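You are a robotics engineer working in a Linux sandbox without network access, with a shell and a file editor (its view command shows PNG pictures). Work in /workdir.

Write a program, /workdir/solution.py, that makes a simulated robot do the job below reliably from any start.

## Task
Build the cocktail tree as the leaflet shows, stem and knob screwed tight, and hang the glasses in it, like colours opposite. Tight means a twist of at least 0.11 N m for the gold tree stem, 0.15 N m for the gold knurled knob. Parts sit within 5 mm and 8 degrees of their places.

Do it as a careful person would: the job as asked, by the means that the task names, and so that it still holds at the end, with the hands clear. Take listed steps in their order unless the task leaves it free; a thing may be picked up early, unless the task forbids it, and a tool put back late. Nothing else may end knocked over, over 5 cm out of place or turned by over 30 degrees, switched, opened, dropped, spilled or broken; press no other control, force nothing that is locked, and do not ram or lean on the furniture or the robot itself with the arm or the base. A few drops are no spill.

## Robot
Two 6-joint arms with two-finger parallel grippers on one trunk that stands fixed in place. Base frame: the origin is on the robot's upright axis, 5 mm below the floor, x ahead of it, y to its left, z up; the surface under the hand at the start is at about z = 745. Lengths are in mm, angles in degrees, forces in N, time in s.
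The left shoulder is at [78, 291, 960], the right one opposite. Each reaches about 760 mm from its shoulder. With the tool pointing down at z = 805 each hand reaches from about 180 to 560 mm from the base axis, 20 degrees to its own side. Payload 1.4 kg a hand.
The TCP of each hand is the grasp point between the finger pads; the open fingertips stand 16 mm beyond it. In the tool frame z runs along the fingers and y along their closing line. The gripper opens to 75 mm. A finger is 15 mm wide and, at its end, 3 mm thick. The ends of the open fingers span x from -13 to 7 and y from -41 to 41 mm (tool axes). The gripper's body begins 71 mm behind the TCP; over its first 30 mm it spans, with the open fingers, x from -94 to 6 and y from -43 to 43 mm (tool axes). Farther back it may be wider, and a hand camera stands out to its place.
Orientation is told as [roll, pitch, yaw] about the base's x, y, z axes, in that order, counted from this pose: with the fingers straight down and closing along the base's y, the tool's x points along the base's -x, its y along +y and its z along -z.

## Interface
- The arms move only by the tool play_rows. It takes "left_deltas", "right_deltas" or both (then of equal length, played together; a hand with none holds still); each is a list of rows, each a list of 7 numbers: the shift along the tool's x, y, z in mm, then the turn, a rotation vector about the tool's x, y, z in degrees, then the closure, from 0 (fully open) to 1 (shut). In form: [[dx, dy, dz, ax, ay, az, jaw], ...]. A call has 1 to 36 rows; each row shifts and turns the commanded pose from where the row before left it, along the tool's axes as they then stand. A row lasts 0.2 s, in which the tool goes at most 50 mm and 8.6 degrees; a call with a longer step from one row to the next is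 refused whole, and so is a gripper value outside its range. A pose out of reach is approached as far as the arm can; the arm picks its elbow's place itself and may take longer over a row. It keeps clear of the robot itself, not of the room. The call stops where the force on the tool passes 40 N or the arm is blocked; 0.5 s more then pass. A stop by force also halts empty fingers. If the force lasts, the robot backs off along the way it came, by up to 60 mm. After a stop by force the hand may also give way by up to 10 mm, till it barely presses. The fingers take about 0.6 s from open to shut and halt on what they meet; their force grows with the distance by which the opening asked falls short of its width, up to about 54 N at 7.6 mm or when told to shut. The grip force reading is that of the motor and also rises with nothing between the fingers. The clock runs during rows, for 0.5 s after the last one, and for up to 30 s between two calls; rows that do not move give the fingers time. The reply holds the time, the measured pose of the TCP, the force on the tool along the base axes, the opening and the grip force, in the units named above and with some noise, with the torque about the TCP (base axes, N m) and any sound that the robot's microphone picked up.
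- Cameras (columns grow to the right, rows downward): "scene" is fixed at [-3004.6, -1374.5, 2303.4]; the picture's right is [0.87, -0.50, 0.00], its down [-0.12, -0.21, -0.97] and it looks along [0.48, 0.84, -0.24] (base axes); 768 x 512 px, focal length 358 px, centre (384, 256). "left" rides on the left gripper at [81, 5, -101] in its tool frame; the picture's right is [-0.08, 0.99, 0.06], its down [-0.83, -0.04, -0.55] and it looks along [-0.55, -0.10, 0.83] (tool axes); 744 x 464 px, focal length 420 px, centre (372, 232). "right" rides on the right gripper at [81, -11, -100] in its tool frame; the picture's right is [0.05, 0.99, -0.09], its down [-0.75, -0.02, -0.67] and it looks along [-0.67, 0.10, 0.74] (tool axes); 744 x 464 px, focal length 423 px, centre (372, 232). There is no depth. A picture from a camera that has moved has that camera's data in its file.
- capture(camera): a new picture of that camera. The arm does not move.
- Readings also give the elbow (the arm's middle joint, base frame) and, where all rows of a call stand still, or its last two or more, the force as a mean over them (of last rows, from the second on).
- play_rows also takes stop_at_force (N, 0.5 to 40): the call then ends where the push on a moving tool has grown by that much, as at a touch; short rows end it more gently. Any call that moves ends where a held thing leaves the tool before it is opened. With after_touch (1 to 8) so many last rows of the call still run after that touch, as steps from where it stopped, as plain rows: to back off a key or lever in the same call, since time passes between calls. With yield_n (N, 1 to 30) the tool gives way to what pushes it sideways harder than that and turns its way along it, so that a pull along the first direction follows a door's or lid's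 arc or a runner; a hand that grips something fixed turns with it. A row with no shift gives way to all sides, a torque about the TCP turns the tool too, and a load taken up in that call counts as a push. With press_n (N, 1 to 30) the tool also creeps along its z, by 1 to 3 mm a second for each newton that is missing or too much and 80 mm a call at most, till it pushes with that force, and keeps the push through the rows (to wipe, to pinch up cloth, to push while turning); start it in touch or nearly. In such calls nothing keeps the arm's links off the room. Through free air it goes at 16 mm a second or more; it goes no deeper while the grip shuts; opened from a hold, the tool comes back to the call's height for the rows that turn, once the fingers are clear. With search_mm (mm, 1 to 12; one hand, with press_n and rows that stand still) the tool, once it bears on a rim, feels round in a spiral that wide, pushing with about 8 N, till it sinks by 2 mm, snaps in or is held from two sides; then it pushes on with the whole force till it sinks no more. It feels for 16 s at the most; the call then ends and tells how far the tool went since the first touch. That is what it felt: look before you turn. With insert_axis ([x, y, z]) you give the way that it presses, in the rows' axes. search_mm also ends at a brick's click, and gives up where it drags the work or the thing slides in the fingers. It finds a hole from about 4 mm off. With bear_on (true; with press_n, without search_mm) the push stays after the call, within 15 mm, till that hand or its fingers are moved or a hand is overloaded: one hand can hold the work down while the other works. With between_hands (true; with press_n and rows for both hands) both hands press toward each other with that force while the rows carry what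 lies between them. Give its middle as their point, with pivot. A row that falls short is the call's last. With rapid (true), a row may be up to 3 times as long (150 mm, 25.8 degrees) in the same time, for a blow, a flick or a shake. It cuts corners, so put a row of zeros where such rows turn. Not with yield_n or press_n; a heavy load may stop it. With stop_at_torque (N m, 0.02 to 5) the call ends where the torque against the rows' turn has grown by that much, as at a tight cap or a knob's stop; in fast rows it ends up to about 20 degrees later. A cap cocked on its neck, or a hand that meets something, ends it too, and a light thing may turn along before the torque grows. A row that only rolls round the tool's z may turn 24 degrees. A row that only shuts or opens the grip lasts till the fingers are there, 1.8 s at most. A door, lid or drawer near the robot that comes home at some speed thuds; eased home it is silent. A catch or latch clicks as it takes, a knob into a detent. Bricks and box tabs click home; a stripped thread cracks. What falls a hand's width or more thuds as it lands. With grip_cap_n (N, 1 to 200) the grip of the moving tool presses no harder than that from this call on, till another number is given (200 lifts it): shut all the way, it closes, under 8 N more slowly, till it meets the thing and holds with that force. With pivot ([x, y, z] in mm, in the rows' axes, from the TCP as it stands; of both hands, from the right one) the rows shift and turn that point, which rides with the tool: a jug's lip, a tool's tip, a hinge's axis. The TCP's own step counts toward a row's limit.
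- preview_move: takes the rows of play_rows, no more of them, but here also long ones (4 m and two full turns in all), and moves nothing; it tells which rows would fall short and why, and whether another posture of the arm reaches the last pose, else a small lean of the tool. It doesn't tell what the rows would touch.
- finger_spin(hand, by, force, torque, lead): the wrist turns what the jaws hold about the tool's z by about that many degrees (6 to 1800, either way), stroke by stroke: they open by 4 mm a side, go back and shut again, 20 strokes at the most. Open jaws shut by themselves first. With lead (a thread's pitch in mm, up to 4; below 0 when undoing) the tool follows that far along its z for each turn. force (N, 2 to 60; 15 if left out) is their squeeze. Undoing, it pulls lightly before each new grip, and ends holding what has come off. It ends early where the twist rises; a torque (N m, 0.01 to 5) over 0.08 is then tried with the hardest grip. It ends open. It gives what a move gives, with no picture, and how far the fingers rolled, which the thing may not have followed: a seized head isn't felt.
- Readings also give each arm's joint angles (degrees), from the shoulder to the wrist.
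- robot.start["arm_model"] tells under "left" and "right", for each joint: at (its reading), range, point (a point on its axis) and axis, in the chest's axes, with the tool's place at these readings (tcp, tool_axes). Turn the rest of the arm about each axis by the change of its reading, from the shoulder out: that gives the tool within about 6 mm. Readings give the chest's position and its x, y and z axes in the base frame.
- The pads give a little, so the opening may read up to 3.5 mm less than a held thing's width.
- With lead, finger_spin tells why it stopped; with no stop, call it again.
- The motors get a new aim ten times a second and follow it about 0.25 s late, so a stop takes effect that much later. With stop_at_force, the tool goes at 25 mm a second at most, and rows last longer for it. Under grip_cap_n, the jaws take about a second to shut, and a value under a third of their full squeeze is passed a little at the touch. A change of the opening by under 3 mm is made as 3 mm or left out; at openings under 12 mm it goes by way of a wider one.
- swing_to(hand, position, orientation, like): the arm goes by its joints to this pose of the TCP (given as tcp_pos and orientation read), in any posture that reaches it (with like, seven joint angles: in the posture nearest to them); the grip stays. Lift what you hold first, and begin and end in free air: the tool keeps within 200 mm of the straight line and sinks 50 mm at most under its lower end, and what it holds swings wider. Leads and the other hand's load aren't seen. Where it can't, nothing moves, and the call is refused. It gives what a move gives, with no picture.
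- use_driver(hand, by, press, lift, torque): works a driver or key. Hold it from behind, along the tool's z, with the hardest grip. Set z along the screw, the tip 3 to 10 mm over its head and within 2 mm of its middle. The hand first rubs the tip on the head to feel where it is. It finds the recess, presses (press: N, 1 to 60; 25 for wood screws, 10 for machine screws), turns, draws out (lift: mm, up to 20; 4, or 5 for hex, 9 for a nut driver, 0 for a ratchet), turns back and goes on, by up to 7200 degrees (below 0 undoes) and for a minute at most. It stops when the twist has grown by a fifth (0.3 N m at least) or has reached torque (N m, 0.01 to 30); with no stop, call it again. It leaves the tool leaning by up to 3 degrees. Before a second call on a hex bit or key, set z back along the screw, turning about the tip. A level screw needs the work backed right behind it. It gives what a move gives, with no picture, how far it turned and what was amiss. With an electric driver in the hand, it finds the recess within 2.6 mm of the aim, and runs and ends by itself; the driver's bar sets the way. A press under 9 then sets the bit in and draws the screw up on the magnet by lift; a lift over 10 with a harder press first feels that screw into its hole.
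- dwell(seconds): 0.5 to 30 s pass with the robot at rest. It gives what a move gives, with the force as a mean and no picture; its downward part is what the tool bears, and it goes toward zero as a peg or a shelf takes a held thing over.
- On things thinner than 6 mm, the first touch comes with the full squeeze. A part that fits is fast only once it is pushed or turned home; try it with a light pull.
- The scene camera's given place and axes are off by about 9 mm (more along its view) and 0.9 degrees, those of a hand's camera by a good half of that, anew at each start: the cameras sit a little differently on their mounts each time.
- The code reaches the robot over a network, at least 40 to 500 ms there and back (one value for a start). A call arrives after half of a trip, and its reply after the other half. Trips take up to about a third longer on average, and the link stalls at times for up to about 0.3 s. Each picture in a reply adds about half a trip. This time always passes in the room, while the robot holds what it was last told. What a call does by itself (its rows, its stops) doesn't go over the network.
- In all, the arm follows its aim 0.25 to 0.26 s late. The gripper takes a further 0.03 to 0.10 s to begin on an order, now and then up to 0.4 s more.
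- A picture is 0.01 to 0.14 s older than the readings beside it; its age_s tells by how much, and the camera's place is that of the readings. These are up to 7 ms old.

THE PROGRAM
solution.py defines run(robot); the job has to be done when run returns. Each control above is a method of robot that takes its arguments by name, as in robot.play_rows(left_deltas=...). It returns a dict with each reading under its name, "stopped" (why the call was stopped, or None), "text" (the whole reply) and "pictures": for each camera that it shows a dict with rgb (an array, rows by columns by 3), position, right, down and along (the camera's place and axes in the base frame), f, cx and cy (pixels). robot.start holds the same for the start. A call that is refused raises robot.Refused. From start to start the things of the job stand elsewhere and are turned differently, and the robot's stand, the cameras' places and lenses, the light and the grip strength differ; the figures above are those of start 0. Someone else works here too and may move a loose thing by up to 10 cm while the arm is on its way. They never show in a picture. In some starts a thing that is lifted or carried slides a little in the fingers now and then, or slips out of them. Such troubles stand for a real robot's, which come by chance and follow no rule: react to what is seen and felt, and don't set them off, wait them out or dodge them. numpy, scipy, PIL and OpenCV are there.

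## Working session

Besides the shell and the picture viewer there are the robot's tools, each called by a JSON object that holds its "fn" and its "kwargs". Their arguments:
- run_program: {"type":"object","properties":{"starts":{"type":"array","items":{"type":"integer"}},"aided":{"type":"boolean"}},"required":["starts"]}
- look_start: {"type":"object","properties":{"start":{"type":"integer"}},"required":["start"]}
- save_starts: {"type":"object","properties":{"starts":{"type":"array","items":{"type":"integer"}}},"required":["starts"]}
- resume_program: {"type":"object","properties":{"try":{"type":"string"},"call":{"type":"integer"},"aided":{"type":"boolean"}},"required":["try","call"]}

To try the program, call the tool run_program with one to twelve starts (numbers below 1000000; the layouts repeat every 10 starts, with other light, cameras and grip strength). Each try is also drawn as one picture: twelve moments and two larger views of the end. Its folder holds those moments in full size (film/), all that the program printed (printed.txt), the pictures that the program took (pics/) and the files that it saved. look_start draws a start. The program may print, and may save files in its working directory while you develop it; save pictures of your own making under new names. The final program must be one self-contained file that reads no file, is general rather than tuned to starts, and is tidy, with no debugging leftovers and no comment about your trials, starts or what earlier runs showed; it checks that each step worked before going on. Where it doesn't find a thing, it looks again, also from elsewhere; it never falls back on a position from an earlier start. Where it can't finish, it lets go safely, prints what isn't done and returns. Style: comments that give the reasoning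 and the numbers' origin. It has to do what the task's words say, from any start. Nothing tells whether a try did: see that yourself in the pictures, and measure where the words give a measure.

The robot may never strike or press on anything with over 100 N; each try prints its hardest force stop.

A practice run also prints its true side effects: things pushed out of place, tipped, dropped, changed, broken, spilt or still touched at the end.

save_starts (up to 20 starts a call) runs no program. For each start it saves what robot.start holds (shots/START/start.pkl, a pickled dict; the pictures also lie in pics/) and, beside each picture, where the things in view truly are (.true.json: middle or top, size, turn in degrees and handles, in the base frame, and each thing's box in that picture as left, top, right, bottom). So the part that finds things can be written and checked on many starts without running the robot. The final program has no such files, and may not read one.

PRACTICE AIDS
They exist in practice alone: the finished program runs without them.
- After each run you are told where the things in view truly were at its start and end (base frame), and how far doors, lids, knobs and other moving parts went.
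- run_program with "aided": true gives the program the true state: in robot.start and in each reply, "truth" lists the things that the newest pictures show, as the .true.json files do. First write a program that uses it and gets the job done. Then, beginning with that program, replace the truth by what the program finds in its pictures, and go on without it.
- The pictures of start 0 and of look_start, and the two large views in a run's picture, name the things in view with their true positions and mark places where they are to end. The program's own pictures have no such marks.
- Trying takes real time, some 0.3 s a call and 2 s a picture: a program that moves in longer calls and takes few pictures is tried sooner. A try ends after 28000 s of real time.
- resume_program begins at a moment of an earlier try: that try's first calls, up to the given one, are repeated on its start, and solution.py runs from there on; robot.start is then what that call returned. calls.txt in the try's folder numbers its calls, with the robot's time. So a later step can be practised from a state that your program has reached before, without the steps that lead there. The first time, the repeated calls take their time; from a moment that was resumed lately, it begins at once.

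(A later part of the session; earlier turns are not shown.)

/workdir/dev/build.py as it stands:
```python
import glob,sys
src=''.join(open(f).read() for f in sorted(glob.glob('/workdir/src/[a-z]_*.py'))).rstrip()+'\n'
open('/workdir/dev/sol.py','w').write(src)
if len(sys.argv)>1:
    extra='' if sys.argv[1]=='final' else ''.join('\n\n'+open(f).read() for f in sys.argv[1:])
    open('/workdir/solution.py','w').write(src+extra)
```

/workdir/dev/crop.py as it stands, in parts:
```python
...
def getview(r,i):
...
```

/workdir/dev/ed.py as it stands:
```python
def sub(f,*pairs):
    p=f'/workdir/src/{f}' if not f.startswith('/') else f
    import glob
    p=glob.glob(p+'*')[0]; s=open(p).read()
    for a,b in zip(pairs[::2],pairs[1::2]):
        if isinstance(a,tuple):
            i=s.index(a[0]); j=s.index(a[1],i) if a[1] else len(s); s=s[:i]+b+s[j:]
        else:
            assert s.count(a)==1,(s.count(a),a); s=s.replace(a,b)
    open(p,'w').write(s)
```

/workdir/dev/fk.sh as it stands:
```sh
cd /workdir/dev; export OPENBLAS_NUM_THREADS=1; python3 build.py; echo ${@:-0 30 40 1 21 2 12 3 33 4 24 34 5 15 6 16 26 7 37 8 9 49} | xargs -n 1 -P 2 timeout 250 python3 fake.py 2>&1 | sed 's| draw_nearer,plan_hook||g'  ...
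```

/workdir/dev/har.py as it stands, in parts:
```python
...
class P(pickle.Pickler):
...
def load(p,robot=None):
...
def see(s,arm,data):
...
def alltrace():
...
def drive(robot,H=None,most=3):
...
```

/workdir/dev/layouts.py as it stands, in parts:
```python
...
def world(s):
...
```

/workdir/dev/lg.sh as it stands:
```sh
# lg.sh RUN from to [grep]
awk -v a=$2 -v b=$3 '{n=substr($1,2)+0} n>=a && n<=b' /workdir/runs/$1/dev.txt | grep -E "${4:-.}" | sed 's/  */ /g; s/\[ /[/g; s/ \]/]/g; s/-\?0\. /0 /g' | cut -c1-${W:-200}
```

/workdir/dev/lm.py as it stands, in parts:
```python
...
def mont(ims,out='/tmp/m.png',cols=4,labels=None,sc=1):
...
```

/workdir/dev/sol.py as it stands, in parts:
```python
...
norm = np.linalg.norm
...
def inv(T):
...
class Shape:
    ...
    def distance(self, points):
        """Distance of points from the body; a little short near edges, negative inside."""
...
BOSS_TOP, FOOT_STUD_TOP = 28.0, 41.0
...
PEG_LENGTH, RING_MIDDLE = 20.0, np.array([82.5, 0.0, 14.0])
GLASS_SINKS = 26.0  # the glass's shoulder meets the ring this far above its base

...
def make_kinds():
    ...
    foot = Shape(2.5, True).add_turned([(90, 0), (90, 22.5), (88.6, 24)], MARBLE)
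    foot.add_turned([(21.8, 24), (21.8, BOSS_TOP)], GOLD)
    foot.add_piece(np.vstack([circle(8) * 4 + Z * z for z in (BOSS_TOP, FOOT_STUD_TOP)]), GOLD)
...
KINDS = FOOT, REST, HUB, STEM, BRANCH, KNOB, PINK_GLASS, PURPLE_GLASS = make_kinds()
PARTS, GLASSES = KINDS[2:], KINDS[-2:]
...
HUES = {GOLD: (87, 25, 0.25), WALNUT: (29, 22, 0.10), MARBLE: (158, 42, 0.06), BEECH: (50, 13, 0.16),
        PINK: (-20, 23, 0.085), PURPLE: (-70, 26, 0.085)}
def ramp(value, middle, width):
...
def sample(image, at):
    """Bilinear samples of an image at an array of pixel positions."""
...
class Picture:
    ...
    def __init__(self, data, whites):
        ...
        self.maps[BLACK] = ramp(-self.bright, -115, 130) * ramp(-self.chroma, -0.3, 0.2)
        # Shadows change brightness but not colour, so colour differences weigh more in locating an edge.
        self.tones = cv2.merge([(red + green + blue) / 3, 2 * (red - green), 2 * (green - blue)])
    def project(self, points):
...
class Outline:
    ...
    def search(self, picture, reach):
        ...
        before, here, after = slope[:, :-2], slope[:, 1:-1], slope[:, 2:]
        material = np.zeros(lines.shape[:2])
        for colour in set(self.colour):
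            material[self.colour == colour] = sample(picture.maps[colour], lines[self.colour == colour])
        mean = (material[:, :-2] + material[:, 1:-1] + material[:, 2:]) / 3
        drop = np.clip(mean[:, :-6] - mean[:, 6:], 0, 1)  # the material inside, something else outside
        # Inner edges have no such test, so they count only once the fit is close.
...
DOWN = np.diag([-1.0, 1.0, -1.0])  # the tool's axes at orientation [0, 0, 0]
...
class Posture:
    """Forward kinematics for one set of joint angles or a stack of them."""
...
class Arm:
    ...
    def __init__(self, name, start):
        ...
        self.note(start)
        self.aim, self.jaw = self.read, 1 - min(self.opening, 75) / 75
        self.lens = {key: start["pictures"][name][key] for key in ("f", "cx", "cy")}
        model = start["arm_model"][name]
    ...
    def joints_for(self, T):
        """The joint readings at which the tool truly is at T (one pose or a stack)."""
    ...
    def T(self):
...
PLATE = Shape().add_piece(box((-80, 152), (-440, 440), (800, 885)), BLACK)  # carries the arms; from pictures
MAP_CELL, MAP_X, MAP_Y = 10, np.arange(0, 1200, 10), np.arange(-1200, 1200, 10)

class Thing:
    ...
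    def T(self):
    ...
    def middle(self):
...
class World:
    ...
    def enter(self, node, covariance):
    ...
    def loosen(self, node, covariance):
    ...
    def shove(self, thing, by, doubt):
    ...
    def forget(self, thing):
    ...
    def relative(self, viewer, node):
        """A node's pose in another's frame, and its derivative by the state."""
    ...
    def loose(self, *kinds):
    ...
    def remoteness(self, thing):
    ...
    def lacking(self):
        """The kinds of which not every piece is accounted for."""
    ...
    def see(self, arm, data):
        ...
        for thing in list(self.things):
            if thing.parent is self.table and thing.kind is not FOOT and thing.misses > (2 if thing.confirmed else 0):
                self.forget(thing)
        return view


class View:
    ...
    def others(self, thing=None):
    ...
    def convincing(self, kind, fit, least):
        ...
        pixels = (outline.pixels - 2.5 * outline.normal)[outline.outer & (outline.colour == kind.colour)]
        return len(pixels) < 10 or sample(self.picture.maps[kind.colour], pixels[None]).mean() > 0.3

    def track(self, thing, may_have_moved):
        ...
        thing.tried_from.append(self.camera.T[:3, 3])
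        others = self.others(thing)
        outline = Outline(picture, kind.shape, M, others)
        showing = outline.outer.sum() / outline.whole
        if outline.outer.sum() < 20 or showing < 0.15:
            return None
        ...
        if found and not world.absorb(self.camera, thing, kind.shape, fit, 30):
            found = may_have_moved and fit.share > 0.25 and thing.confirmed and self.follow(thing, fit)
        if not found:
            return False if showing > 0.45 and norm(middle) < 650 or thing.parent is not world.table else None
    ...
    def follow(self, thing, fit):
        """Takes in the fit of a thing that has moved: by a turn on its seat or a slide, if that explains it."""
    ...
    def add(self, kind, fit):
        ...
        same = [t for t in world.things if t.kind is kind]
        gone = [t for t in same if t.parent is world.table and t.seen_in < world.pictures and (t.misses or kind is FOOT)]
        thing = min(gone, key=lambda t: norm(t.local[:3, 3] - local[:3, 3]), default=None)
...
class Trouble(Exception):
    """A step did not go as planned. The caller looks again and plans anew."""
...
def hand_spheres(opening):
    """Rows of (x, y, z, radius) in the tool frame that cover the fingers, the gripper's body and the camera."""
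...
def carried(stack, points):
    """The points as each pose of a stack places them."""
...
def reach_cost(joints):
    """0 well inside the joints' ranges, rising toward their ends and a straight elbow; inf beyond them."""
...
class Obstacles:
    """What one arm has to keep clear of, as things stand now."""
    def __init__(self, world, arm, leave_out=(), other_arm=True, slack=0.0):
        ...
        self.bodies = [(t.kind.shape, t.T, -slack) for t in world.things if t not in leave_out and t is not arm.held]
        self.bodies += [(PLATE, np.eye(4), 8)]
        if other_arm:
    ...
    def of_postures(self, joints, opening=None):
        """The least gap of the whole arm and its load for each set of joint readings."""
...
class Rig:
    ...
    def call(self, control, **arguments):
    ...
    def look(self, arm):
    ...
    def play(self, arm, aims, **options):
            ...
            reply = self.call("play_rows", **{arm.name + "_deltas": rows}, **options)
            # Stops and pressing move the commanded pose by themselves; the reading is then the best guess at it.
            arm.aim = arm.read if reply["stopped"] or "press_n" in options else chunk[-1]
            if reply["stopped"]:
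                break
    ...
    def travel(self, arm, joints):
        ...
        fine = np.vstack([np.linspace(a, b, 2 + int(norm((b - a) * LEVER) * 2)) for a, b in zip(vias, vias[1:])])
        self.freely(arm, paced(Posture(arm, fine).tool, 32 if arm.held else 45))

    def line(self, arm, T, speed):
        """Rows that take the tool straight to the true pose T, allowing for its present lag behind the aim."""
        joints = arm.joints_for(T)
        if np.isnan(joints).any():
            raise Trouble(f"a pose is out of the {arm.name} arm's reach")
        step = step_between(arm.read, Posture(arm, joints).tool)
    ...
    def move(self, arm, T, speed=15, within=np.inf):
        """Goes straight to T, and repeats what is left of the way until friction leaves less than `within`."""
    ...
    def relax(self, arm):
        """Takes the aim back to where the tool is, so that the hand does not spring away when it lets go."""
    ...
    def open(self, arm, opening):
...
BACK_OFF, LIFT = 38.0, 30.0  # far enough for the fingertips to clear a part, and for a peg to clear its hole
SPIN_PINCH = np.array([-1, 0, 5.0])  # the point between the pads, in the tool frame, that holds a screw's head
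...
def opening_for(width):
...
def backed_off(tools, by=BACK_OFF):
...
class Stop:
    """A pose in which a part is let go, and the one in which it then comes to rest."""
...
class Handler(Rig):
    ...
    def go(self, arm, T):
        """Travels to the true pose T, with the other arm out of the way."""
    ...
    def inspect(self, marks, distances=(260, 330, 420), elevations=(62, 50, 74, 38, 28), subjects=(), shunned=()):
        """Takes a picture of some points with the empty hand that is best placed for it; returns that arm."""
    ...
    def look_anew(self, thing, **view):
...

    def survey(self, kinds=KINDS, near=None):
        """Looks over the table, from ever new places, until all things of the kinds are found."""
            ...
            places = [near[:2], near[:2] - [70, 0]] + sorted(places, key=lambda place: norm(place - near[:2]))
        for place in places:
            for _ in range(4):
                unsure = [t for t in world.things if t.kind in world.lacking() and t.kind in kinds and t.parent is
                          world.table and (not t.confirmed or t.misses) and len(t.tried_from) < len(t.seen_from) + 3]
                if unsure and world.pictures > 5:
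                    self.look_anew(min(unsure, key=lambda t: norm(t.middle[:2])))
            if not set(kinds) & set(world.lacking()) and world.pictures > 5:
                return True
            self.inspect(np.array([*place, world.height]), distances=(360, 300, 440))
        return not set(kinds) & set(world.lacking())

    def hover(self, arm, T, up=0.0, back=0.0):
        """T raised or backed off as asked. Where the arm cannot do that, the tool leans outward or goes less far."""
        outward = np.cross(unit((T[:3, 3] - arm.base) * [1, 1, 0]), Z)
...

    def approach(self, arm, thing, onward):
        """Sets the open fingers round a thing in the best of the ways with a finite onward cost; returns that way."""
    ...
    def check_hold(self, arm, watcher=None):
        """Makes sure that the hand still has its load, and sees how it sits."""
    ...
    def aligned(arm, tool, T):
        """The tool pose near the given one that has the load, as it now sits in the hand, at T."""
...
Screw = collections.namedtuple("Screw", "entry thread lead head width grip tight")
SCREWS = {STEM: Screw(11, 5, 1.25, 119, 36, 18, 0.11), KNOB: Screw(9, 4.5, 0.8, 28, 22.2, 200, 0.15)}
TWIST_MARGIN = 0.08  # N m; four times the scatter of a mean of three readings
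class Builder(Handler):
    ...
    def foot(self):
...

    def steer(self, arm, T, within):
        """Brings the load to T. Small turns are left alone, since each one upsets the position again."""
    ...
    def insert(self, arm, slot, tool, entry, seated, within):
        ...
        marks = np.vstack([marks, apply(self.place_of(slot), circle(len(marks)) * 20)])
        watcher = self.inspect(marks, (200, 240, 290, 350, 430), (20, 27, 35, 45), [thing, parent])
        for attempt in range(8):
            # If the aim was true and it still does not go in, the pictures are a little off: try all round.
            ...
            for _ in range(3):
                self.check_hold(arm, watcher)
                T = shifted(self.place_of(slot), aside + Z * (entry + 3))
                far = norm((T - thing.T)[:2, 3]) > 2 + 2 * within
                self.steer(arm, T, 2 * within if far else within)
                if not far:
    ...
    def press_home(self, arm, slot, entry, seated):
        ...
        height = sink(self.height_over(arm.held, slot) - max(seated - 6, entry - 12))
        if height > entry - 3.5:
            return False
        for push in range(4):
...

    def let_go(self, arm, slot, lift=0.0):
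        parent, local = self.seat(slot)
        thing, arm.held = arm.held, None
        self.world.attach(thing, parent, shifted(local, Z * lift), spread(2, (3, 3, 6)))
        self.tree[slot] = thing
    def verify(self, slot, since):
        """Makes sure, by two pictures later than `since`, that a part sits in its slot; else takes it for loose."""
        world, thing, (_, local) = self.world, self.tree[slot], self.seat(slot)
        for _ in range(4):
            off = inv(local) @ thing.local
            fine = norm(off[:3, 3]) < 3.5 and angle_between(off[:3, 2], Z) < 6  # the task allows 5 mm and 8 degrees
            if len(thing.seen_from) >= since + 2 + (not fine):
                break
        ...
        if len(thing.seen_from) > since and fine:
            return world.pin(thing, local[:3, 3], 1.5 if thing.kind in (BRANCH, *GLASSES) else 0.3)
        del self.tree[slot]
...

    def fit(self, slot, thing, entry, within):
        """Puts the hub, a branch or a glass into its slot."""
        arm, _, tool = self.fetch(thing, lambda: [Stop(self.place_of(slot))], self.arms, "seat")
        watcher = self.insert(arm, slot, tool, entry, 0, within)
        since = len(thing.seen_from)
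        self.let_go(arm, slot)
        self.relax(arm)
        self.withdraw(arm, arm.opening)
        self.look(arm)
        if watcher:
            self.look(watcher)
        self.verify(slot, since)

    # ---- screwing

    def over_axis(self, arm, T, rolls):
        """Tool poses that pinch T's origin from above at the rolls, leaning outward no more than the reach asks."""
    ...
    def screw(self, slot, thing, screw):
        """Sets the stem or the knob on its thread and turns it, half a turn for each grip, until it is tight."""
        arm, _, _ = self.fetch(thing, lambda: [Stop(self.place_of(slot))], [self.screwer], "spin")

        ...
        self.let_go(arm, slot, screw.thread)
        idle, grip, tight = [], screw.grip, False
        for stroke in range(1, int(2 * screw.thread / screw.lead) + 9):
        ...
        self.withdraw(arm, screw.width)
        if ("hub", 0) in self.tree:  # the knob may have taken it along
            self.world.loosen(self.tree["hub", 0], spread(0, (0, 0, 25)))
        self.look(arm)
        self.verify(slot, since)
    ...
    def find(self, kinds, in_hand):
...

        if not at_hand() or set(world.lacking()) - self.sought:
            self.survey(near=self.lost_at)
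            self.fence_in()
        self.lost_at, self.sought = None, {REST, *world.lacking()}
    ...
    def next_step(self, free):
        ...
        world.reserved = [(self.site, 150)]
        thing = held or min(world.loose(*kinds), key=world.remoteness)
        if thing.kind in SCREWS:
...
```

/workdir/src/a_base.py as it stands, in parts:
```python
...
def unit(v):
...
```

```bash
cd /workdir/dev; cat > t.py <<'EOF'
from har import *
o=pickle.load(open('../runs/020_start9/pv.pkl','rb'))+pickle.load(open('../runs/021_start9/pv.pkl','rb')); H=load('../runs/019_start9/ck/54.pkl'); L=H.arms[0]
o+=[(np.array([20.2,5.8,166,-32.3,96.4,6.6]),'meet')]
q=np.array([a for a,b in o]); bad=np.array(['meet' in b for a,b in o]); P=Posture(L,q)
sp=hand_spheres(75)
def rep(n,d): 
    t=np.sort(d[bad]); print(n,'thr',t[[-1,-3,-8,0]],'lost',[(d[~bad]<x).sum() for x in t[[-1,-3,-8]]],'last',d[-1].round())
for name,s in (('all',sp),('cam',sp[-4:]),('body',sp[:-4]),*[(f'pt{x,z}',np.array([[x,0,z,0]])) for x in (60,100,140,180) for z in (-90,-130,-170)]):
    C=carried(P.tool,s[:,:3]); rep(name,(PLATE.distance(C.reshape(-1,3)).reshape(len(q),-1)-s[:,3]).min(1))
ob=Obstacles(H.world,L,H.world.things,False); rep('post',ob.of_postures(q))
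EOF
python3 t.py
```

```text
all thr [ 37.2  22.7  14.8 -21. ] lost [np.int64(233), np.int64(139), np.int64(97)] last 1.0
cam thr [90.9 51.3 33.5 -7.6] lost [np.int64(426), np.int64(191), np.int64(112)] last 1.0
body thr [ 82.   78.7  67.6 -21. ] lost [np.int64(378), np.int64(356), np.int64(296)] last 71.0
pt(60, -90) thr [131.3  78.   65.2  26.1] lost [np.int64(417), np.int64(128), np.int64(87)] last 58.0
pt(60, -130) thr [132.9  70.7  55.3  20.5] lost [np.int64(540), np.int64(133), np.int64(71)] last 32.0
pt(60, -170) thr [134.4  79.8  50.2 -10.7] lost [np.int64(603), np.int64(237), np.int64(81)] last 6.0
pt(100, -90) thr [168.   96.8  78.   23. ] lost [np.int64(630), np.int64(285), np.int64(193)] last 28.0
pt(100, -130) thr [169.6  83.9  61.1  -1.9] lost [np.int64(709), np.int64(276), np.int64(155)] last 2.0
pt(100, -170) thr [171.1  78.4  49.2 -26.7] lost [np.int64(747), np.int64(298), np.int64(129)] last -23.0
pt(140, -90) thr [204.7 128.3  97.1   6.8] lost [np.int64(738), np.int64(452), np.int64(321)] last 46.0
pt(140, -130) thr [206.2 115.5  80.7 -21.8] lost [np.int64(779), np.int64(467), np.int64(297)] last 16.0
pt(140, -170) thr [207.8 102.7  62.  -40.3] lost [np.int64(823), np.int64(446), np.int64(246)] last -15.0
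pt(180, -90) thr [241.4 159.8 111.9   3.7] lost [np.int64(787), np.int64(569), np.int64(388)] last 72.0
pt(180, -130) thr [242.9 147.   97.    1.9] lost [np.int64(838), np.int64(568), np.int64(390)] last 42.0
pt(180, -170) thr [244.5 134.2  88.8 -22.6] lost [np.int64(855), np.int64(560), np.int64(395)] last 12.0
post thr [ 30.   20.6   9.5 -13.1] lost [np.int64(355), np.int64(261), np.int64(152)] last -4.0
```

```bash
cd /workdir/runs; for s in 0 6 34 44; do echo == $s; grep -o "PIC [0-9]* [lr]\|foot\[[^;]*\| [a-z]* m[1-9]\|GONE [a-z ]*\|NEW [a-z]*" 019_start$s/dev.txt | awk '/^PIC/{p=$2;next} p>8{printf "%s:%s ",p,$0}' | sed 's/  */ /g' | cut -c1-1300; echo; done; bash ../dev/lg.sh 019_start6 383 418 "PIC|##" | cut -c1-150
```

```text
== 0
11:NEW pink 18:foot[ 3.5 3.3 0. 0. -0. 0. ] s0.89/0.63 31:GONE branch 60: stem m1 61: stem m1 62: stem m1 63: stem m1 70: hub m1 72: hub m1 76: hub m1 80: hub m1 91: hub m1 97: stem m1 97:NEW bran 98: stem m2 99: stem m2 100: stem m2 101: stem m2 102: stem m2 103: stem m2 104: stem m2 105: stem m2 106: stem m2 107: stem m2 108: stem m2 109: stem m2 110: stem m2 111: stem m2 112: stem m2 113: stem m2 114: stem m2 115: stem m2 116: stem m2 117: stem m2 118: stem m2 119: stem m2 120: stem m2 121: stem m2 122: stem m2 123: stem m2 124: stem m2 125: stem m3 126: hub m1 126: bran m1 127: hub m1 127:NEW bran 128: hub m1 128: stem m1 129: hub m1 129: stem m1 130: hub m1 130: stem m1 131: hub m1 131: stem m1 132: hub m1 132: stem m1 133: hub m1 133: stem m1 134: hub m1 134: stem m1 135: stem m1 136: stem m2 137: stem m2 138: stem m3 139: stem m3 145: stem m1 146: stem m1 147: stem m2 148: stem m2 149: stem m3 150: stem m3 150: bran m1 155: bran m1 156: bran m1 159: bran m1 160: bran m1 161: bran m1 162: bran m1 166: bran m1 170: hub m1 170: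 stem m1 171: hub m1 171: stem m1 172: hub m2 172: stem m2 173: hub m2 173: stem m2 174: hub m3 174: stem m3 175: hub m3 175: stem m3 176: hub m4 176: stem m4 177: hub m4 177: stem m4 178: hub m4 178: stem m4 179: hub m5 179: stem m4 179: bran m1 180: h

== 6
10: foot m1 11: foot m1 12: foot m1 13: foot m1 14: foot m1 15: foot m1 41: hub m1 45: hub m1 46: hub m2 47: hub m3 48: hub m4 49: hub m5 50: hub m6 53: hub m1 60: hub m1 66: hub m1 68: hub m1 70: hub m1 72: hub m1 73: hub m2 73: stem m1 74: hub m3 74: stem m1 75: hub m4 75: stem m2 76: hub m5 76: stem m2 77: hub m6 77: stem m3 78: hub m7 79: hub m8 80: hub m9 81: hub m1 82: hub m1 83: hub m1 84: hub m1 85: hub m1 86: hub m1 87: hub m1 88: hub m1 89: hub m1 90: hub m1 91: hub m2 92: hub m2 93: hub m2 94: hub m2 95: hub m2 96: hub m2 97: hub m2 98: hub m2 99: hub m2 100: hub m2 

== 34
9:GONE knob 11:NEW foot 11:foot[470.9 163.8 765.8] 12: hub m1 36: hub m1 43: hub m1 45: hub m1 45: stem m1 47: hub m1 47: stem m1 49: hub m1 49: stem m1 51: hub m1 53: hub m1 53: stem m1 55: hub m1 55: stem m1 57: hub m1 60: hub m1 60: stem m1 62: hub m1 62: stem m1 64: hub m1 64: stem m1 66: hub m1 66: stem m1 68: hub m1 68: stem m1 70: hub m1 70: stem m1 72: hub m1 72: stem m1 74: hub m1 74: stem m1 76: hub m1 76: stem m1 78: hub m1 78: stem m1 80: hub m1 80: stem m1 82: hub m1 82: stem m1 85: hub m1 85: stem m1 87: hub m1 87: stem m1 89: hub m1 89: stem m1 91: hub m1 91: stem m1 93: hub m1 93: stem m1 95: hub m1 95: stem m1 97: hub m1 97: stem m1 99: hub m1 99: stem m1 101: hub m1 101: stem m1 103: hub m1 103: stem m1 

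== 44
26: stem m1 37: stem m1 39: stem m1 41: stem m1 43: stem m1 45: stem m1 47: stem m1 49: stem m1 51: stem m1 53: stem m1 56: stem m1 58: stem m1 60: stem m1 61: stem m1 62: stem m1 63: stem m1 64: stem m1 65: stem m1 66: stem m1 67: stem m1 78: knob m1 86: foot m1 89: stem m1 91: stem m1 93: stem m1 102: stem m1 115: bran m1 117: bran m1 118: bran m1 132: purp m1 132: stem m1 133: stem m1 

[384 572] PIC 87 l 0.4s 5 hub m16; HELD knob[0 0 -0.5 0 -0.5 -0.] s0.82/0.47
[385 572] PIC 88 r 0.8s 7 hub m17
[388 578] ## press ('knob', 0) [-1.9 -0.2 11.4 0.4 0.3] -> [-1.3 -0.1 10.2 -0.7 0.3] False
[390 579] PIC 89 l 1.4s 5 hub m18; HELD knob[0.3 0.1 -0.3 -0.1 0.3 0.] s0.86/0.47
[391 579] PIC 90 r 1.3s 7 hub m19
[393 584] PIC 91 l 0.4s 5 hub m20; HELD knob[0.1 0 -0.2 0 0 -0.] s0.80/0.44
[394 584] PIC 92 r 0.8s 7 hub m21
[395 587] ## press ('knob', 0) [1.7 -0.7 12. 0.2 0.7] -> [1.8 0.6 10.8 -0.6 0.6] False
[397 589] PIC 93 l 0.4s 5 hub m22; HELD knob[-0.2 0 -0.3 0 -0.5 -0.] s0.81/0.43
[398 589] PIC 94 r 0.8s 7 hub m23
[401 592] PIC 95 l 0.3s 5 hub m24; HELD knob[0.2 0.1 -0.4 -0.1 -0.2 -0.] s0.84/0.49
[402 592] PIC 96 r 0.9s 7 hub m25
[406 599] ## press ('knob', 0) [-1. 2.4 11.8 0.8 0.2] -> [0.6 4.2 6.1 0.1 0.2] False
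[408 601] PIC 97 l 0.4s 5 hub m26; HELD knob[-0.4 0 -0.4 0.2 -1.1 -0.] s0.89/0.53
[409 601] PIC 98 r 1.3s 7 hub m27
[415 608] PIC 99 l 0.3s 5 hub m28; HELD knob[0.3 0 -0.1 0 0.5 0.] s0.90/0.48
[416 608] PIC 100 r 1.3s 7 hub m29
[417 612] ## press ('knob', 0) [-2.2 -2.4 11.9 0.3 -0.3] -> [-1.9 -2.8 10.3 -0.8 -0.4] False
[418 614] ## TROUBLE the knob does not go onto its seat ['screw:2149', 'insert:2060']
[418 614] ## END 2 pics 100 cpu 73
```

```bash
cd /workdir/dev; cat > mc.py <<'EOF'
"""mc.py kind half scale run:pic ... : crop with colour map and a forced fit"""
from crop import *
name,hs,sc=sys.argv[1],int(sys.argv[2]),float(sys.argv[3]); o=[]; lab=[]
for a in sys.argv[4:]:
    r,i,*k=a.split(':'); w,arm,d=getview(r.replace('.','_start'),i); nm=k[0] if k else name
    ts=[t for t in w.things if t.kind.name.startswith(nm) and (t.kind is not REST)]; m0={t:t.misses for t in ts}
    v=w.see(arm,d); t=max(ts,key=lambda t:t.misses-m0[t]); pic=v.picture
    M=inv(arm.camera.T)@t.T; c=pic.project(apply(M,t.kind.shape.middle))
    f=Fit(pic,t.kind.shape,M,spread(1.5,2),v.others(t),(10,6,4,3,2))
    im=cv2.resize(d['rgb'],None,fx=sc,fy=sc,interpolation=2); mp=cv2.resize(np.dstack([(pic.maps[t.kind.colour]*255).astype(np.uint8)]*3),None,fx=sc,fy=sc)
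    if f.count:
        ol=f.outline; fill=sample(pic.maps[t.kind.colour],(ol.pixels-2.5*ol.normal)[ol.outer][None]).mean()
        for p,g,ou in zip(ol.pixels,f.agrees,ol.outer):
            if ou: cv2.circle(mp,tuple(((p+.5)*sc).astype(int).tolist()),1,(0,255,0) if g else (255,0,0),-1)
        px=sample(d['rgb'],(ol.pixels-5*ol.normal)[ol.outer][None])[0]
        print(a,f'sup {f.support:.2f} share {f.share:.2f} n {f.count} fill {fill:.2f}',step_between(M,f.M),'rgb',np.percentile(px,[25,50,75],axis=0).round().tolist(),'white',np.median(arm.whites,0).round(2).tolist(),'m',t.misses)
    for x in (im,mp): o.append(cv2.getRectSubPix(x,(int(2*hs*sc),)*2,tuple((c*sc).tolist()))); lab.append(a)
mont(o,cols=2*int(800/(2*hs*sc)),labels=lab)
EOF
python3 mc.py hub 130 1 019.6:10:foot 019.6:46 019.6:88 019.34:12 019.34:53 019.9:22 019.0:174 019.0:136:stem 019.44:41:stem
```

```text
019.6:10:foot sup 0.47 share 0.23 n 43 fill 0.23 [-0.9 -0.1 -0.2  0.1  0.   0.1] rgb [[56.0, 48.0, 42.0], [89.0, 88.0, 74.0], [112.0, 98.0, 90.0]] white [0.05999999865889549, 0.019999999552965164] m 1
019.6:46 sup 0.93 share 0.83 n 115 fill 0.58 [ 0.1  0.6  1.6  0.2 -1.9 -0.2] rgb [[37.0, 30.0, 24.0], [52.0, 41.0, 30.0], [64.0, 52.0, 44.0]] white [0.05000000074505806, 0.029999999329447746] m 2
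019.6:88 sup 0.93 share 0.83 n 115 fill 0.59 [ 1.6  2.2  2.8  0.8 -2.8  0.2] rgb [[30.0, 24.0, 20.0], [43.0, 34.0, 26.0], [51.0, 40.0, 32.0]] white [0.05000000074505806, 0.029999999329447746] m 17
019.34:12 sup 0.36 share 0.27 n 37 fill 0.33 [-0.8 -1.3 -0.4 -0.3 -0.3  0.3] rgb [[51.0, 39.0, 39.0], [91.0, 70.0, 64.0], [98.0, 75.0, 75.0]] white [0.10000000149011612, 0.009999999776482582] m 1
019.34:53 sup 0.34 share 0.27 n 37 fill 0.27 [-0.2 -0.5  1.   0.4  0.1  0.1] rgb [[67.0, 54.0, 52.0], [76.0, 62.0, 61.0], [100.0, 82.0, 79.0]] white [0.10000000149011612, 0.009999999776482582] m 1
019.9:22 sup 0.36 share 0.36 n 49 fill 0.35 [ 0.6  0.2 -0.5  0.3  0.5  0.1] rgb [[31.0, 23.0, 16.0], [41.0, 34.0, 27.0], [44.0, 38.0, 35.0]] white [0.029999999329447746, -0.05999999865889549] m 1
019.0:174 sup 0.36 share 0.14 n 19 fill 0.28 [ 0.   0.4  0.5 -1.1  0.6 -0.7] rgb [[45.0, 33.0, 28.0], [64.0, 57.0, 56.0], [66.0, 59.0, 58.0]] white [0.07999999821186066, -0.009999999776482582] m 3
019.0:136:stem sup 0.78 share 0.39 n 78 fill 0.96 [ 0.5 -1.9 -0.4  2.1 -0.3 -0.4] rgb [[48.0, 41.0, 15.0], [58.0, 49.0, 22.0], [72.0, 59.0, 27.0]] white [0.07999999821186066, -0.009999999776482582] m 2
019.44:41:stem sup 0.86 share 0.26 n 38 fill 0.98 [-1.  -1.2 -1.1 -0.4 -0.4 -0.3] rgb [[65.0, 53.0, 18.0], [68.0, 58.0, 22.0], [74.0, 62.0, 26.0]] white [0.05000000074505806, 0.03999999910593033] m 1
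```

View /tmp/m.png

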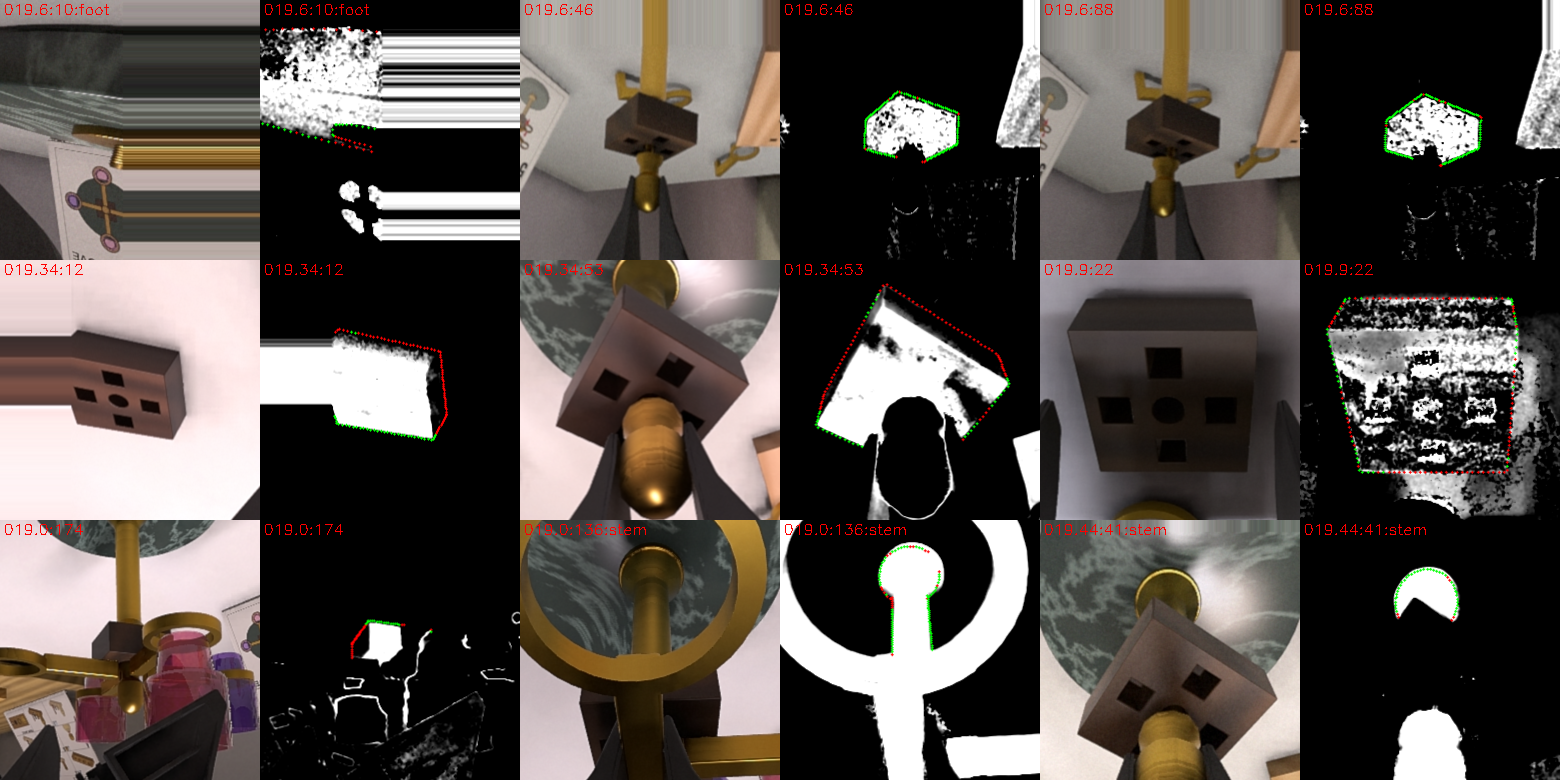

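```bash
cd /workdir/dev; cat > ms.py <<'EOF'
"""re-see stored views; count fresh misses by kind"""
from crop import *
import collections
from multiprocessing import Pool
def one(a):
    r,i=a; w,arm,d=getview(r,i)
    for t in w.things: t.__dict__.setdefault('seated',False)
    m0={t:(t.misses,t.local.copy()) for t in w.things}; t0=time.process_time(); w.see(arm,d)
    return [(t.kind.name,'new' if t not in m0 else 'miss' if t.misses>m0[t][0] else 'jump' if norm(step_between(m0[t][1],t.local))>4 and i>12 else 'seen' if t.seen_in==w.pictures else 'out',f'{r[:3]}.{r[9:]}:{i}') for t in w.things],time.process_time()-t0
if __name__=='__main__':
    step=int(sys.argv[1]); jobs=[(os.path.basename(r),i) for a in sys.argv[2:] for r in sorted(glob.glob(f'/workdir/runs/{a}*')) for i in range(3,len(glob.glob(r+'/ov/*.pkl'))+1,step)]
    res=Pool(2).map(one,jobs); C=collections.defaultdict(lambda:collections.defaultdict(list))
    for l,t in res:
        for k,s,n in l: C[k][s].append(n)
    for k,c in C.items(): print(k,'seen',len(c['seen']),*[f'| {s} {len(c[s])} '+' '.join(c[s][::len(c[s])//5+1]) for s in ('miss','jump','new') if c[s]])
    print('cpu',np.mean([t for l,t in res]).round(2))
EOF
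export OPENBLAS_NUM_THREADS=1; python3 ms.py 3 019
cat > /tmp/e1.py <<'EOF'
from ed import sub
sub('d_vision',
'''        # Shadows change brightness''','''        # Glossy walnut and marble can look plain dark grey, and glare cannot be told from an overexposed table.
        plain = 1 - np.max([self.maps[colour] for colour in HUES], axis=0)
        dark = plain * ramp(-self.bright / float(np.percentile(self.bright[::6, ::6], 90)), -0.5, 0.2)
        self.may_be = dict(self.maps)
        for colour, alike in ((WALNUT, dark), (MARBLE, dark), (GOLD, ramp(dimmest, 244, 12))):
            self.may_be[colour] = np.maximum(self.maps[colour], 0.7 * alike)
        # Shadows change brightness''',
'''        material = np.zeros(lines.shape[:2])
        for colour in set(self.colour):
            material[self.colour == colour] = sample(picture.maps[colour], lines[self.colour == colour])
''','''        material = np.zeros(lines.shape)
        for colour, (k, maps) in itertools.product(set(self.colour), enumerate((picture.maps, picture.may_be))):
            material[self.colour == colour, :, k] = sample(maps[colour], lines[self.colour == colour])
''',
"drop = np.clip(mean[:, :-6] - mean[:, 6:], 0, 1)","drop = np.clip(mean[:, :-6] - mean[:, 6:], 0, 1).max(2)")
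sub('c_parts',"GLASS_SINKS = 26.0","BOSS = [(21.8, 24), (21.8, BOSS_TOP)]  # (radius, z) of the gold disc on the foot\nGLASS_SINKS = 26.0",
"foot.add_turned([(21.8, 24), (21.8, BOSS_TOP)], GOLD)","foot.add_turned(BOSS, GOLD)")
sub('f_world',
"MAP_CELL, MAP_X, MAP_Y = 10, ","GOLD_GROUND = Shape().add_turned([(radius + 2, z) for radius, z in BOSS], GOLD)  # no gold edge shows against it\nMAP_X, MAP_Y = ",
"        others = self.others(thing)\n        outline =","        others = self.others(thing)\n        if thing.parent is not world.table and kind is STEM:\n            others += [(GOLD_GROUND, inv(self.camera.T) @ foot.T) for foot in world.loose(FOOT)]\n        outline =",
"        return len(pixels) < 10 or sample(self.picture.maps[kind.colour], pixels[None]).mean() > 0.3",
"        return len(pixels) < 10 or all(sample(maps[kind.colour], pixels[None]).mean() > share\n                                       for maps, share in ((self.picture.maps, 0.15), (self.picture.may_be, 0.33)))",
"gone = [t for t in same if t.parent is world.table and t.seen_in < world.pictures and (t.misses or kind is FOOT)]",
"gone = [t for t in same if t.seen_in < world.pictures and (kind is FOOT or t.misses and t in world.loose())]",
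"            if thing.parent is self.table and thing.kind is not FOOT and thing.misses > (2 if thing.confirmed else 0):\n                self.forget(thing)\n        return view\n",
'''            if thing.parent is self.table and thing.kind is not FOOT and self.is_phantom(thing):
                self.forget(thing)
        return view

    def is_phantom(self, thing):
        """Whether a thing has been missed too often, or would have to lie inside the foot or the rest."""
        points = apply(thing.T, thing.kind.skin)
        return thing.misses > (2 if thing.confirmed else 0) or any(
            (other.kind.shape.distance(apply(inv(other.T), points)) < -1).mean() > 0.35
            for other in self.loose(FOOT, REST) if other is not thing and other.seen_in == self.pictures)
''')
EOF
cp /tmp/e1.py e1.py; python3 e1.py; python3 build.py; echo; python3 ms.py 3 019; grep -n "def distance" -A16 ../src/b_shape.py
```

```text
foot seen 73 | miss 1 019.9:54 | jump 3 019.0:18 019.9:39 019.9:48
branch rest seen 117 | jump 1 019.7:18
pink glass seen 84 | jump 1 019.0:162
hub seen 98 | miss 31 019.0:72 019.34:51 019.34:93 019.6:75 019.6:96 | jump 1 019.34:18
stem seen 84 | miss 20 019.0:60 019.34:60 019.34:93 019.44:60 | jump 4 019.9:39 019.9:45 019.9:48 019.9:51 | new 2 019.34:3 019.6:3
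branch seen 439 | miss 7 019.0:114 019.0:150 019.0:183 019.7:3 | jump 10 019.0:27 019.0:132 019.6:45 019.9:57 | new 7 019.0:3 019.44:3 019.7:3 019.9:3
knob seen 130 | miss 3 019.34:45 019.34:51 019.44:78 | jump 1 019.0:93 | new 1 019.7:18
purple glass seen 93 | miss 1 019.44:132
cpu 0.37

foot seen 71 | miss 2 019.9:48 019.9:54 | jump 3 019.0:18 019.0:36 019.9:39
branch rest seen 117 | new 1 019.7:18
pink glass seen 84 | jump 1 019.0:162
hub seen 119 | miss 12 019.6:48 019.6:78 019.6:87 019.6:96 | jump 1 019.34:18
stem seen 80 | miss 5 019.0:51 019.0:174 019.6:75 | jump 3 019.9:39 019.9:45 019.9:48 | new 2 019.34:3 019.6:3
branch seen 440 | miss 6 019.0:114 019.0:150 019.0:183 | jump 8 019.0:27 019.0:33 019.44:63 019.6:45 | new 9 019.0:3 019.44:3 019.7:3 019.7:21 019.9:3
knob seen 130 | miss 3 019.34:45 019.34:51 019.44:78 | jump 1 019.0:93 | new 1 019.7:18
purple glass seen 93 | miss 1 019.44:132
cpu 0.4
85:    def distance(self, points):
86-        """Distance of points from the body; a little short near edges, negative inside."""
87-        height = self.planes[:, :3] @ points.T.astype(np.float32) + self.planes[:, 3:]
88-        return np.maximum.reduceat(height, self.starts).min(0)
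89-
90-    def edges(self, eye):
91-        """Edge samples that face the eye: point, tangent, outward direction, colour, whether it is a contour."""
92-        c = self.creases
93-        sight = unit(eye - c[:, :3])
94-        first, second = (sight * c[:, 6:9]).sum(1), (sight * c[:, 9:12]).sum(1)
95-        contour = (first > 0) != (second > 0)
96-        # A crease between two visible faces shows only if it is sharp and neither face is seen edge on.
97-        keep = contour | (np.minimum(first, second) > 0.15) & ((c[:, 6:9] * c[:, 9:12]).sum(1) < 0.3)
98-        rows = [np.c_[c[:, :6], c[:, 6:9] + c[:, 9:12], c[:, 12], contour][keep]]
99-        if self.cones:
100-            r, z, nr, nz, colour = np.array(self.cones).T
101-            ex, ey, ez = eye - self.axis
```

```bash
cd /workdir/dev; cat > gt.py <<'EOF'
"""gt.py run:pic... : print gate statistics"""
from crop import *
ab=World.absorb; up=World.update; cur=[None]
def absorb(s,cam,node,shape,fit,gate=np.inf):
    M,J=s.relative(cam,node); st=step_between(M,fit.M); R=cam.T[:3,:3]
    cur[0]=(getattr(getattr(node,'kind',0),'name','hand'),round(fit.support,2),np.r_[R@st[:3],R@st[3:]]); return ab(s,cam,node,shape,fit,gate)
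def update(s,H,miss,noise,gate=np.inf):
    x=miss@np.linalg.solve(H@s.P@H.T+noise,miss)
    if cur[0] and x>8: print('  ',*cur[0],round(x))
    cur[0]=None; return up(s,H,miss,noise,gate)
World.absorb=absorb; World.update=update
for a in sys.argv[1:]:
    r,i=a.split(':'); w,arm,d=getview(r.replace('.','_start'),i); print(a,arm.name); w.see(arm,d)
    for t in w.things:
        if t.kind in (STEM,HUB) and t.seated: print('   local',t.kind.name,t.local[:3,3],t.local[:2,2]/DEG,t.T[:2,2]/DEG)
EOF
python3 gt.py 019.6:41 019.6:46 019.6:48 019.6:87 019.34:45 019.0:114
```

```text
019.6:41 left
   foot 0.92 [-0.1 -1.4  0.5 -0.6  0.1  0. ] 11
   hub 0.86 [-0.1 -0.5 -0.6 -0.1  0.3  0. ] 10
   branch 1.0 [-0.1  0.3 -0.2  1.7  0.4  0.2] 10
   local hub [ -0.3  -0.1 120.6] [-0.   0.1] [0.2 0.2]
   local stem [-0.4 -0.5 28.9] [ 0.  -0.1] [0.2 0.1]
019.6:46 right
   branch rest 0.97 [-1.2  1.   1.2 -0.1 -0.3 -0. ] 12
   hub 0.96 [ 0.3  1.4  0.2 -0.2 -0.3 -1.9] 43
   stem 0.91 [-0.8  1.2 -0.1  0.3  0.4  0. ] 13
   branch 0.97 [ 0.8  0.4 -1.6 -0.3  0.2  0.3] 22
   branch 0.88 [ 0.5 -0.  -0.8 -0.1 -0.2  0.5] 10
   hub 0.94 [ 1.5  4.9 -1.   0.6 -0.4 -2.6] 62
   hub 0.94 [ 1.5  4.9 -1.   0.6 -0.4 -2.6] 38
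   local hub [ -0.3  -0.1 120.7] [-0.   0.1] [0.1 0.1]
   local stem [-0.3 -0.5 29. ] [ 0.  -0.1] [0.2 0. ]
019.6:48 right
   hub 0.97 [ 0.4  1.3  0.4 -0.1 -0.3 -1.8] 44
   stem 0.89 [ 0.9  0.3 -0.1 -0.3 -0.8 -0. ] 14
   branch 0.97 [ 0.3  0.3 -1.  -0.1  0.3  0.3] 8
   branch 0.89 [ 0.5 -0.  -1.1 -0.3 -0.   0.4] 10
   hub 0.96 [ 1.7  5.  -1.1  0.5 -0.5 -2.7] 64
   hub 0.96 [ 1.7  5.  -1.1  0.5 -0.5 -2.7] 36
   local hub [ -0.3  -0.2 120.7] [-0.   0.1] [0.1 0.1]
   local stem [-0.3 -0.6 29. ] [ 0.  -0.1] [0.2 0. ]
019.6:87 left
   foot 0.97 [-1.3  5.3  0.8  2.6  0.1 -0.1] 195
   hub 0.89 [-0.5  6.5 -1.3 -0.1  0.7 -4. ] 729
   hub 0.89 [-0.5  6.5 -1.3 -0.1  0.7 -4. ] 429
   local hub [ -0.1  -0.6 120.7] [0.  0.1] [0.1 0.1]
   local stem [-0.3 -0.6 29.4] [-0.  -0.1] [0.1 0. ]
019.34:45 left
   foot 0.94 [-1.3 -0.6  0.7 -0.3  0.3  0. ] 9
   branch 0.94 [ 0.3 -0.4 -0.2  2.7 -0.3 -0.1] 25
   local hub [ -0.2   0.  120.8] [-0.1  0. ] [-0.2 -0. ]
   local stem [ 0.1  0.1 28.8] [-0.2 -0.2] [-0.1 -0. ]
019.0:114 left
   local hub [  0.4   0.  121. ] [-0.4 -0. ] [-0.2 -0. ]
   local stem [-1.8 -0.8 28.5] [ 0.1 -0.4] [0.2 0. ]
```

```bash
cd /workdir/dev; cat > e1.py <<'EOF'
from ed import sub
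sub('f_world',
'''            found = may_have_moved and fit.share > 0.25 and thing.confirmed and self.follow(thing, fit)
''','''            if not may_have_moved:
                return False
            found = fit.share > 0.25 and thing.confirmed and self.follow(thing, fit)
''')
sub('e_arm',"        self.aim, self.jaw = self.read, 1 - min(self.opening, 75) / 75\n","        self.aim, self.adrift, self.jaw = self.read, False, 1 - min(self.opening, 75) / 75\n")
sub('g_motion',
"[(PLATE, np.eye(4), 8)]","[(PLATE, np.eye(4), 18)]",
('            # Stops and pressing move','            if reply["stopped"]:'),'''            # A stop makes the reading the commanded pose. After a row that fell short it is only a guess at it.
            short = f"{arm.name} hand out of reach" in reply["text"]
            arm.aim = arm.read if reply["stopped"] or short else chunk[-1]
            arm.adrift = (arm.adrift or short) and not reply["stopped"]
''',
"32 if arm.held else 45))\n",'''32 if arm.held else 45))
        if arm.adrift:  # a swing to the present pose makes the commanded pose known again
            turn = Rotation.from_matrix(arm.read[:3, :3] @ DOWN).as_euler("xyz", degrees=True)
            arm.aim, arm.adrift = arm.read, False
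            self.call("swing_to", hand=arm.name, position=arm.read[:3, 3].tolist(), orientation=turn.tolist(),
                      like=np.insert(arm.joints(arm.read), 2, 0).tolist())
''')
sub('i_handling',
('        """T raised or backed off','    def approach'),'''        """T raised or backed off as asked. Where the arm has no room for that, it leans outward or goes less far."""
        outward = np.cross(unit((T[:3, 3] - arm.base) * [1, 1, 0]), Z)
        options = np.array([nudged(backed_off(T, share * back), np.r_[share * up * Z, lean * outward])
                            for share, lean in itertools.product((1, 0.8, 0.6, 0.4), (0, 3, 6, 10))])
        joints = arm.joints_for(options)
        fine = np.isfinite(reach_cost(joints))
        if not fine.any():
            raise Trouble(f"the {arm.name} arm has no room to approach")
        gaps = Obstacles(self.world, arm, other_arm=False).of_postures(joints[fine])
        return options[fine][np.argmax(gaps > min(0, gaps.max() - 3))]

''',
'''        for place in places:
            for _ in range(4):
                unsure = [t for t in world.things if t.kind in world.lacking() and t.kind in kinds and t.parent is
                          world.table and (not t.confirmed or t.misses) and len(t.tried_from) < len(t.seen_from) + 3]
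                if unsure and world.pictures > 5:
                    self.look_anew(min(unsure, key=lambda t: norm(t.middle[:2])))
            if not set(kinds) & set(world.lacking()) and world.pictures > 5:
                return True
            self.inspect(np.array([*place, world.height]), distances=(360, 300, 440))
        return not set(kinds) & set(world.lacking())
''','''        checked = []
        for place in places:
            for _ in range(4):
                unsure = [t for t in world.things if t.kind in world.lacking() and t.parent is world.table
                          and (not t.confirmed or t.misses) and checked.count(t) < 3]
                if unsure and world.pictures > 5:
                    checked.append(min(unsure, key=lambda t: norm(t.middle[:2])))
                    self.look_anew(checked[-1])
            if not set(kinds) & set(world.lacking()) and world.pictures > 5:
                break
            self.inspect(np.array([*place, world.height]), distances=(360, 300, 440))
''',
"def survey(self, kinds=KINDS, near=None):","def survey(self, kinds, near):")
sub('j_build',
"KNOB: Screw(9, 4.5, 0.8, 28,","KNOB: Screw(10, 5.5, 0.9, 28,",
"        if height > entry - 3.5:\n","        self.jostle(0.6)\n        if height > max(entry - 3.5, (entry + seated) / 2):\n",
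"aside + Z * (entry + 3))","aside + Z * (entry + 3.5))",
"        if not at_hand() or set(world.lacking()) - self.sought:\n            self.survey(near=self.lost_at)\n",
"        if not at_hand() or set(world.lacking()) - self.sought:\n            self.survey(set(KINDS) - self.sought | {FOOT, *kinds}, self.lost_at)\n",
'''    def steer(self''','''    def jostle(self, by):
        """Allows for the tree having slid or turned a little under a touch."""
        self.world.shove(self.foot, np.zeros(3), by)
        if ("hub", 0) in self.tree:
            self.world.loosen(self.tree["hub", 0], spread(0, (0, 0, 2 * by)))

    def is_at(self, thing, slot, height=3.5):
        """Whether a thing stands in a slot, or at most `height` above it. The task allows 5 mm and 8 degrees."""
        off = inv(self.place_of(slot)) @ thing.T
        turn = norm(rotvec(off)) if thing.kind is BRANCH else angle_between(off[:3, 2], Z)
        return norm([*off[:2, 3], off[2, 3] - np.clip(off[2, 3], 0, height - 3.5)]) < 3.5 and turn < 6

    def steer(self''',
'''        watcher = self.inspect(marks, (200, 240, 290, 350, 430), (20, 27, 35, 45), [thing, parent])
''','''        expected = self.place_of(slot)
        watcher = self.inspect(marks, (200, 240, 290, 350, 430), (20, 27, 35, 45), [thing, parent])
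''',
'''                self.check_hold(arm, watcher)
''','''                self.check_hold(arm, watcher)
                if norm((self.place_of(slot) - expected)[:3, 3]) > 20 or self.foot.misses and parent.misses:
                    raise Trouble("the tree is not where it was")
''',
('        world, thing, (_, local) = self.world, self.tree[slot]','            if len(thing.seen_from) >= since'),'''        world, thing, (_, local) = self.world, self.tree[slot], self.seat(slot)
        for _ in range(4):
            fine = self.is_at(thing, slot)
''',
"1.5 if thing.kind in (BRANCH, *GLASSES) else 0.3)","{STEM: 0.1, HUB: 0.3, KNOB: 0.3}.get(thing.kind, 1.5))",
'''    def let_go(self, arm, slot, lift=0.0):
        parent, local = self.seat(slot)
        thing, arm.held = arm.held, None
''','''    def enter(self, slot, thing, lift=0.0):
        """From now on counts the thing as a part of the tree."""
        parent, local = self.seat(slot)
        if thing.parent in self.arms:
            thing.parent.held = None
        elif thing.kind is HUB:
            local = pose(inv(parent.T) @ thing.T, local[:3, 3])
''',
('    def fit(self','    # ---- screwing'),'''    def fit(self, slot, thing, entry, within):
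        """Puts the hub, a branch or a glass into its slot."""
        if thing.parent not in self.arms and self.is_at(thing, slot):
            self.enter(slot, thing)
            return self.verify(slot, len(thing.seen_from))
        arm, _, tool = self.fetch(thing, lambda: [Stop(self.place_of(slot))], self.arms, "seat")
        watcher = self.insert(arm, slot, tool, entry, 0, within)
        since = len(thing.seen_from)
        self.enter(slot, thing)
        self.relax(arm)
        self.withdraw(arm, arm.opening)
        for looker in filter(None, (arm, watcher)):
            self.look(looker)
        return self.verify(slot, since)

''',
('        arm, _, _ = self.fetch(thing, lambda: [Stop(self.place_of(slot))], [self.screwer]','        idle, grip, tight'),'''        arm = self.screwer

        def pinch(lift):
            return self.place_of(slot) @ pose(p=Z * (screw.head + lift))

        if thing.parent not in self.arms and self.is_at(thing, slot, screw.thread + 2):
            arm.jaw = 1 - opening_for(screw.width) / 75
            self.go(arm, self.hover(arm, self.over_axis(arm, pinch(3), [85])[0], back=BACK_OFF))
            self.look(arm)
            self.move(arm, self.over_axis(arm, pinch(3), [85])[0], 8)
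        else:
            self.fetch(thing, lambda: [Stop(self.place_of(slot))], [arm], "spin")
            tool = self.aligned(arm, self.over_axis(arm, pinch(0), [85])[0], self.place_of(slot))
            self.insert(arm, slot, tool, screw.entry, screw.thread, 0.8)
            lift = apply(inv(pinch(0)) @ arm.T, SPIN_PINCH)[2]
            self.stroke(arm, pinch(lift - 3), -90, 7)  # the first half turn, with a light push, makes the thread catch
        self.enter(slot, thing, screw.thread)
''',
'''        if ("hub", 0) in self.tree:  # the knob may have taken it along
            self.world.loosen(self.tree["hub", 0], spread(0, (0, 0, 25)))
''','''        self.jostle(4)
''',
"        thing = held or min(world.loose(*kinds), key=world.remoteness)","        thing = held or min(world.loose(*kinds), key=lambda t: world.remoteness(t) * (not self.is_at(t, slot)))")
sub('c_parts',"GLASS_SINKS = 26.0","GLASS_SINKS = 27.0")
EOF
python3 e1.py; cat > ../solution.py <<'EOF'
import sys; sys.path.insert(0,'/workdir/dev')
from har import *
alltrace()
def run(robot): drive(robot)
EOF
bash fk.sh
```

```text
0 0 0s [430. 160.] >3, in go
    self.travel(arm, arm.joints_for(T))
    ~~~~~~~~~~~^^^^^^^^^^^^^^^^^^^^^^^^
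  File "/workdir/dev/sol.py", line 1295, in travel
    if arm.adrift:  # a swing to the present pose makes the commanded pose known again
       ^^^^^^^^^^
AttributeError: 'Arm' object has no attribute 'adrift'

xargs: timeout: exited with status 255; aborting
30 0 0s [430. 175.] >3, in go
    self.travel(arm, arm.joints_for(T))
    ~~~~~~~~~~~^^^^^^^^^^^^^^^^^^^^^^^^
  File "/workdir/dev/sol.py", line 1295, in travel
    if arm.adrift:  # a swing to the present pose makes the commanded pose known again
       ^^^^^^^^^^
AttributeError: 'Arm' object has no attribute 'adrift'

xargs: timeout: exited with status 255; aborting
```

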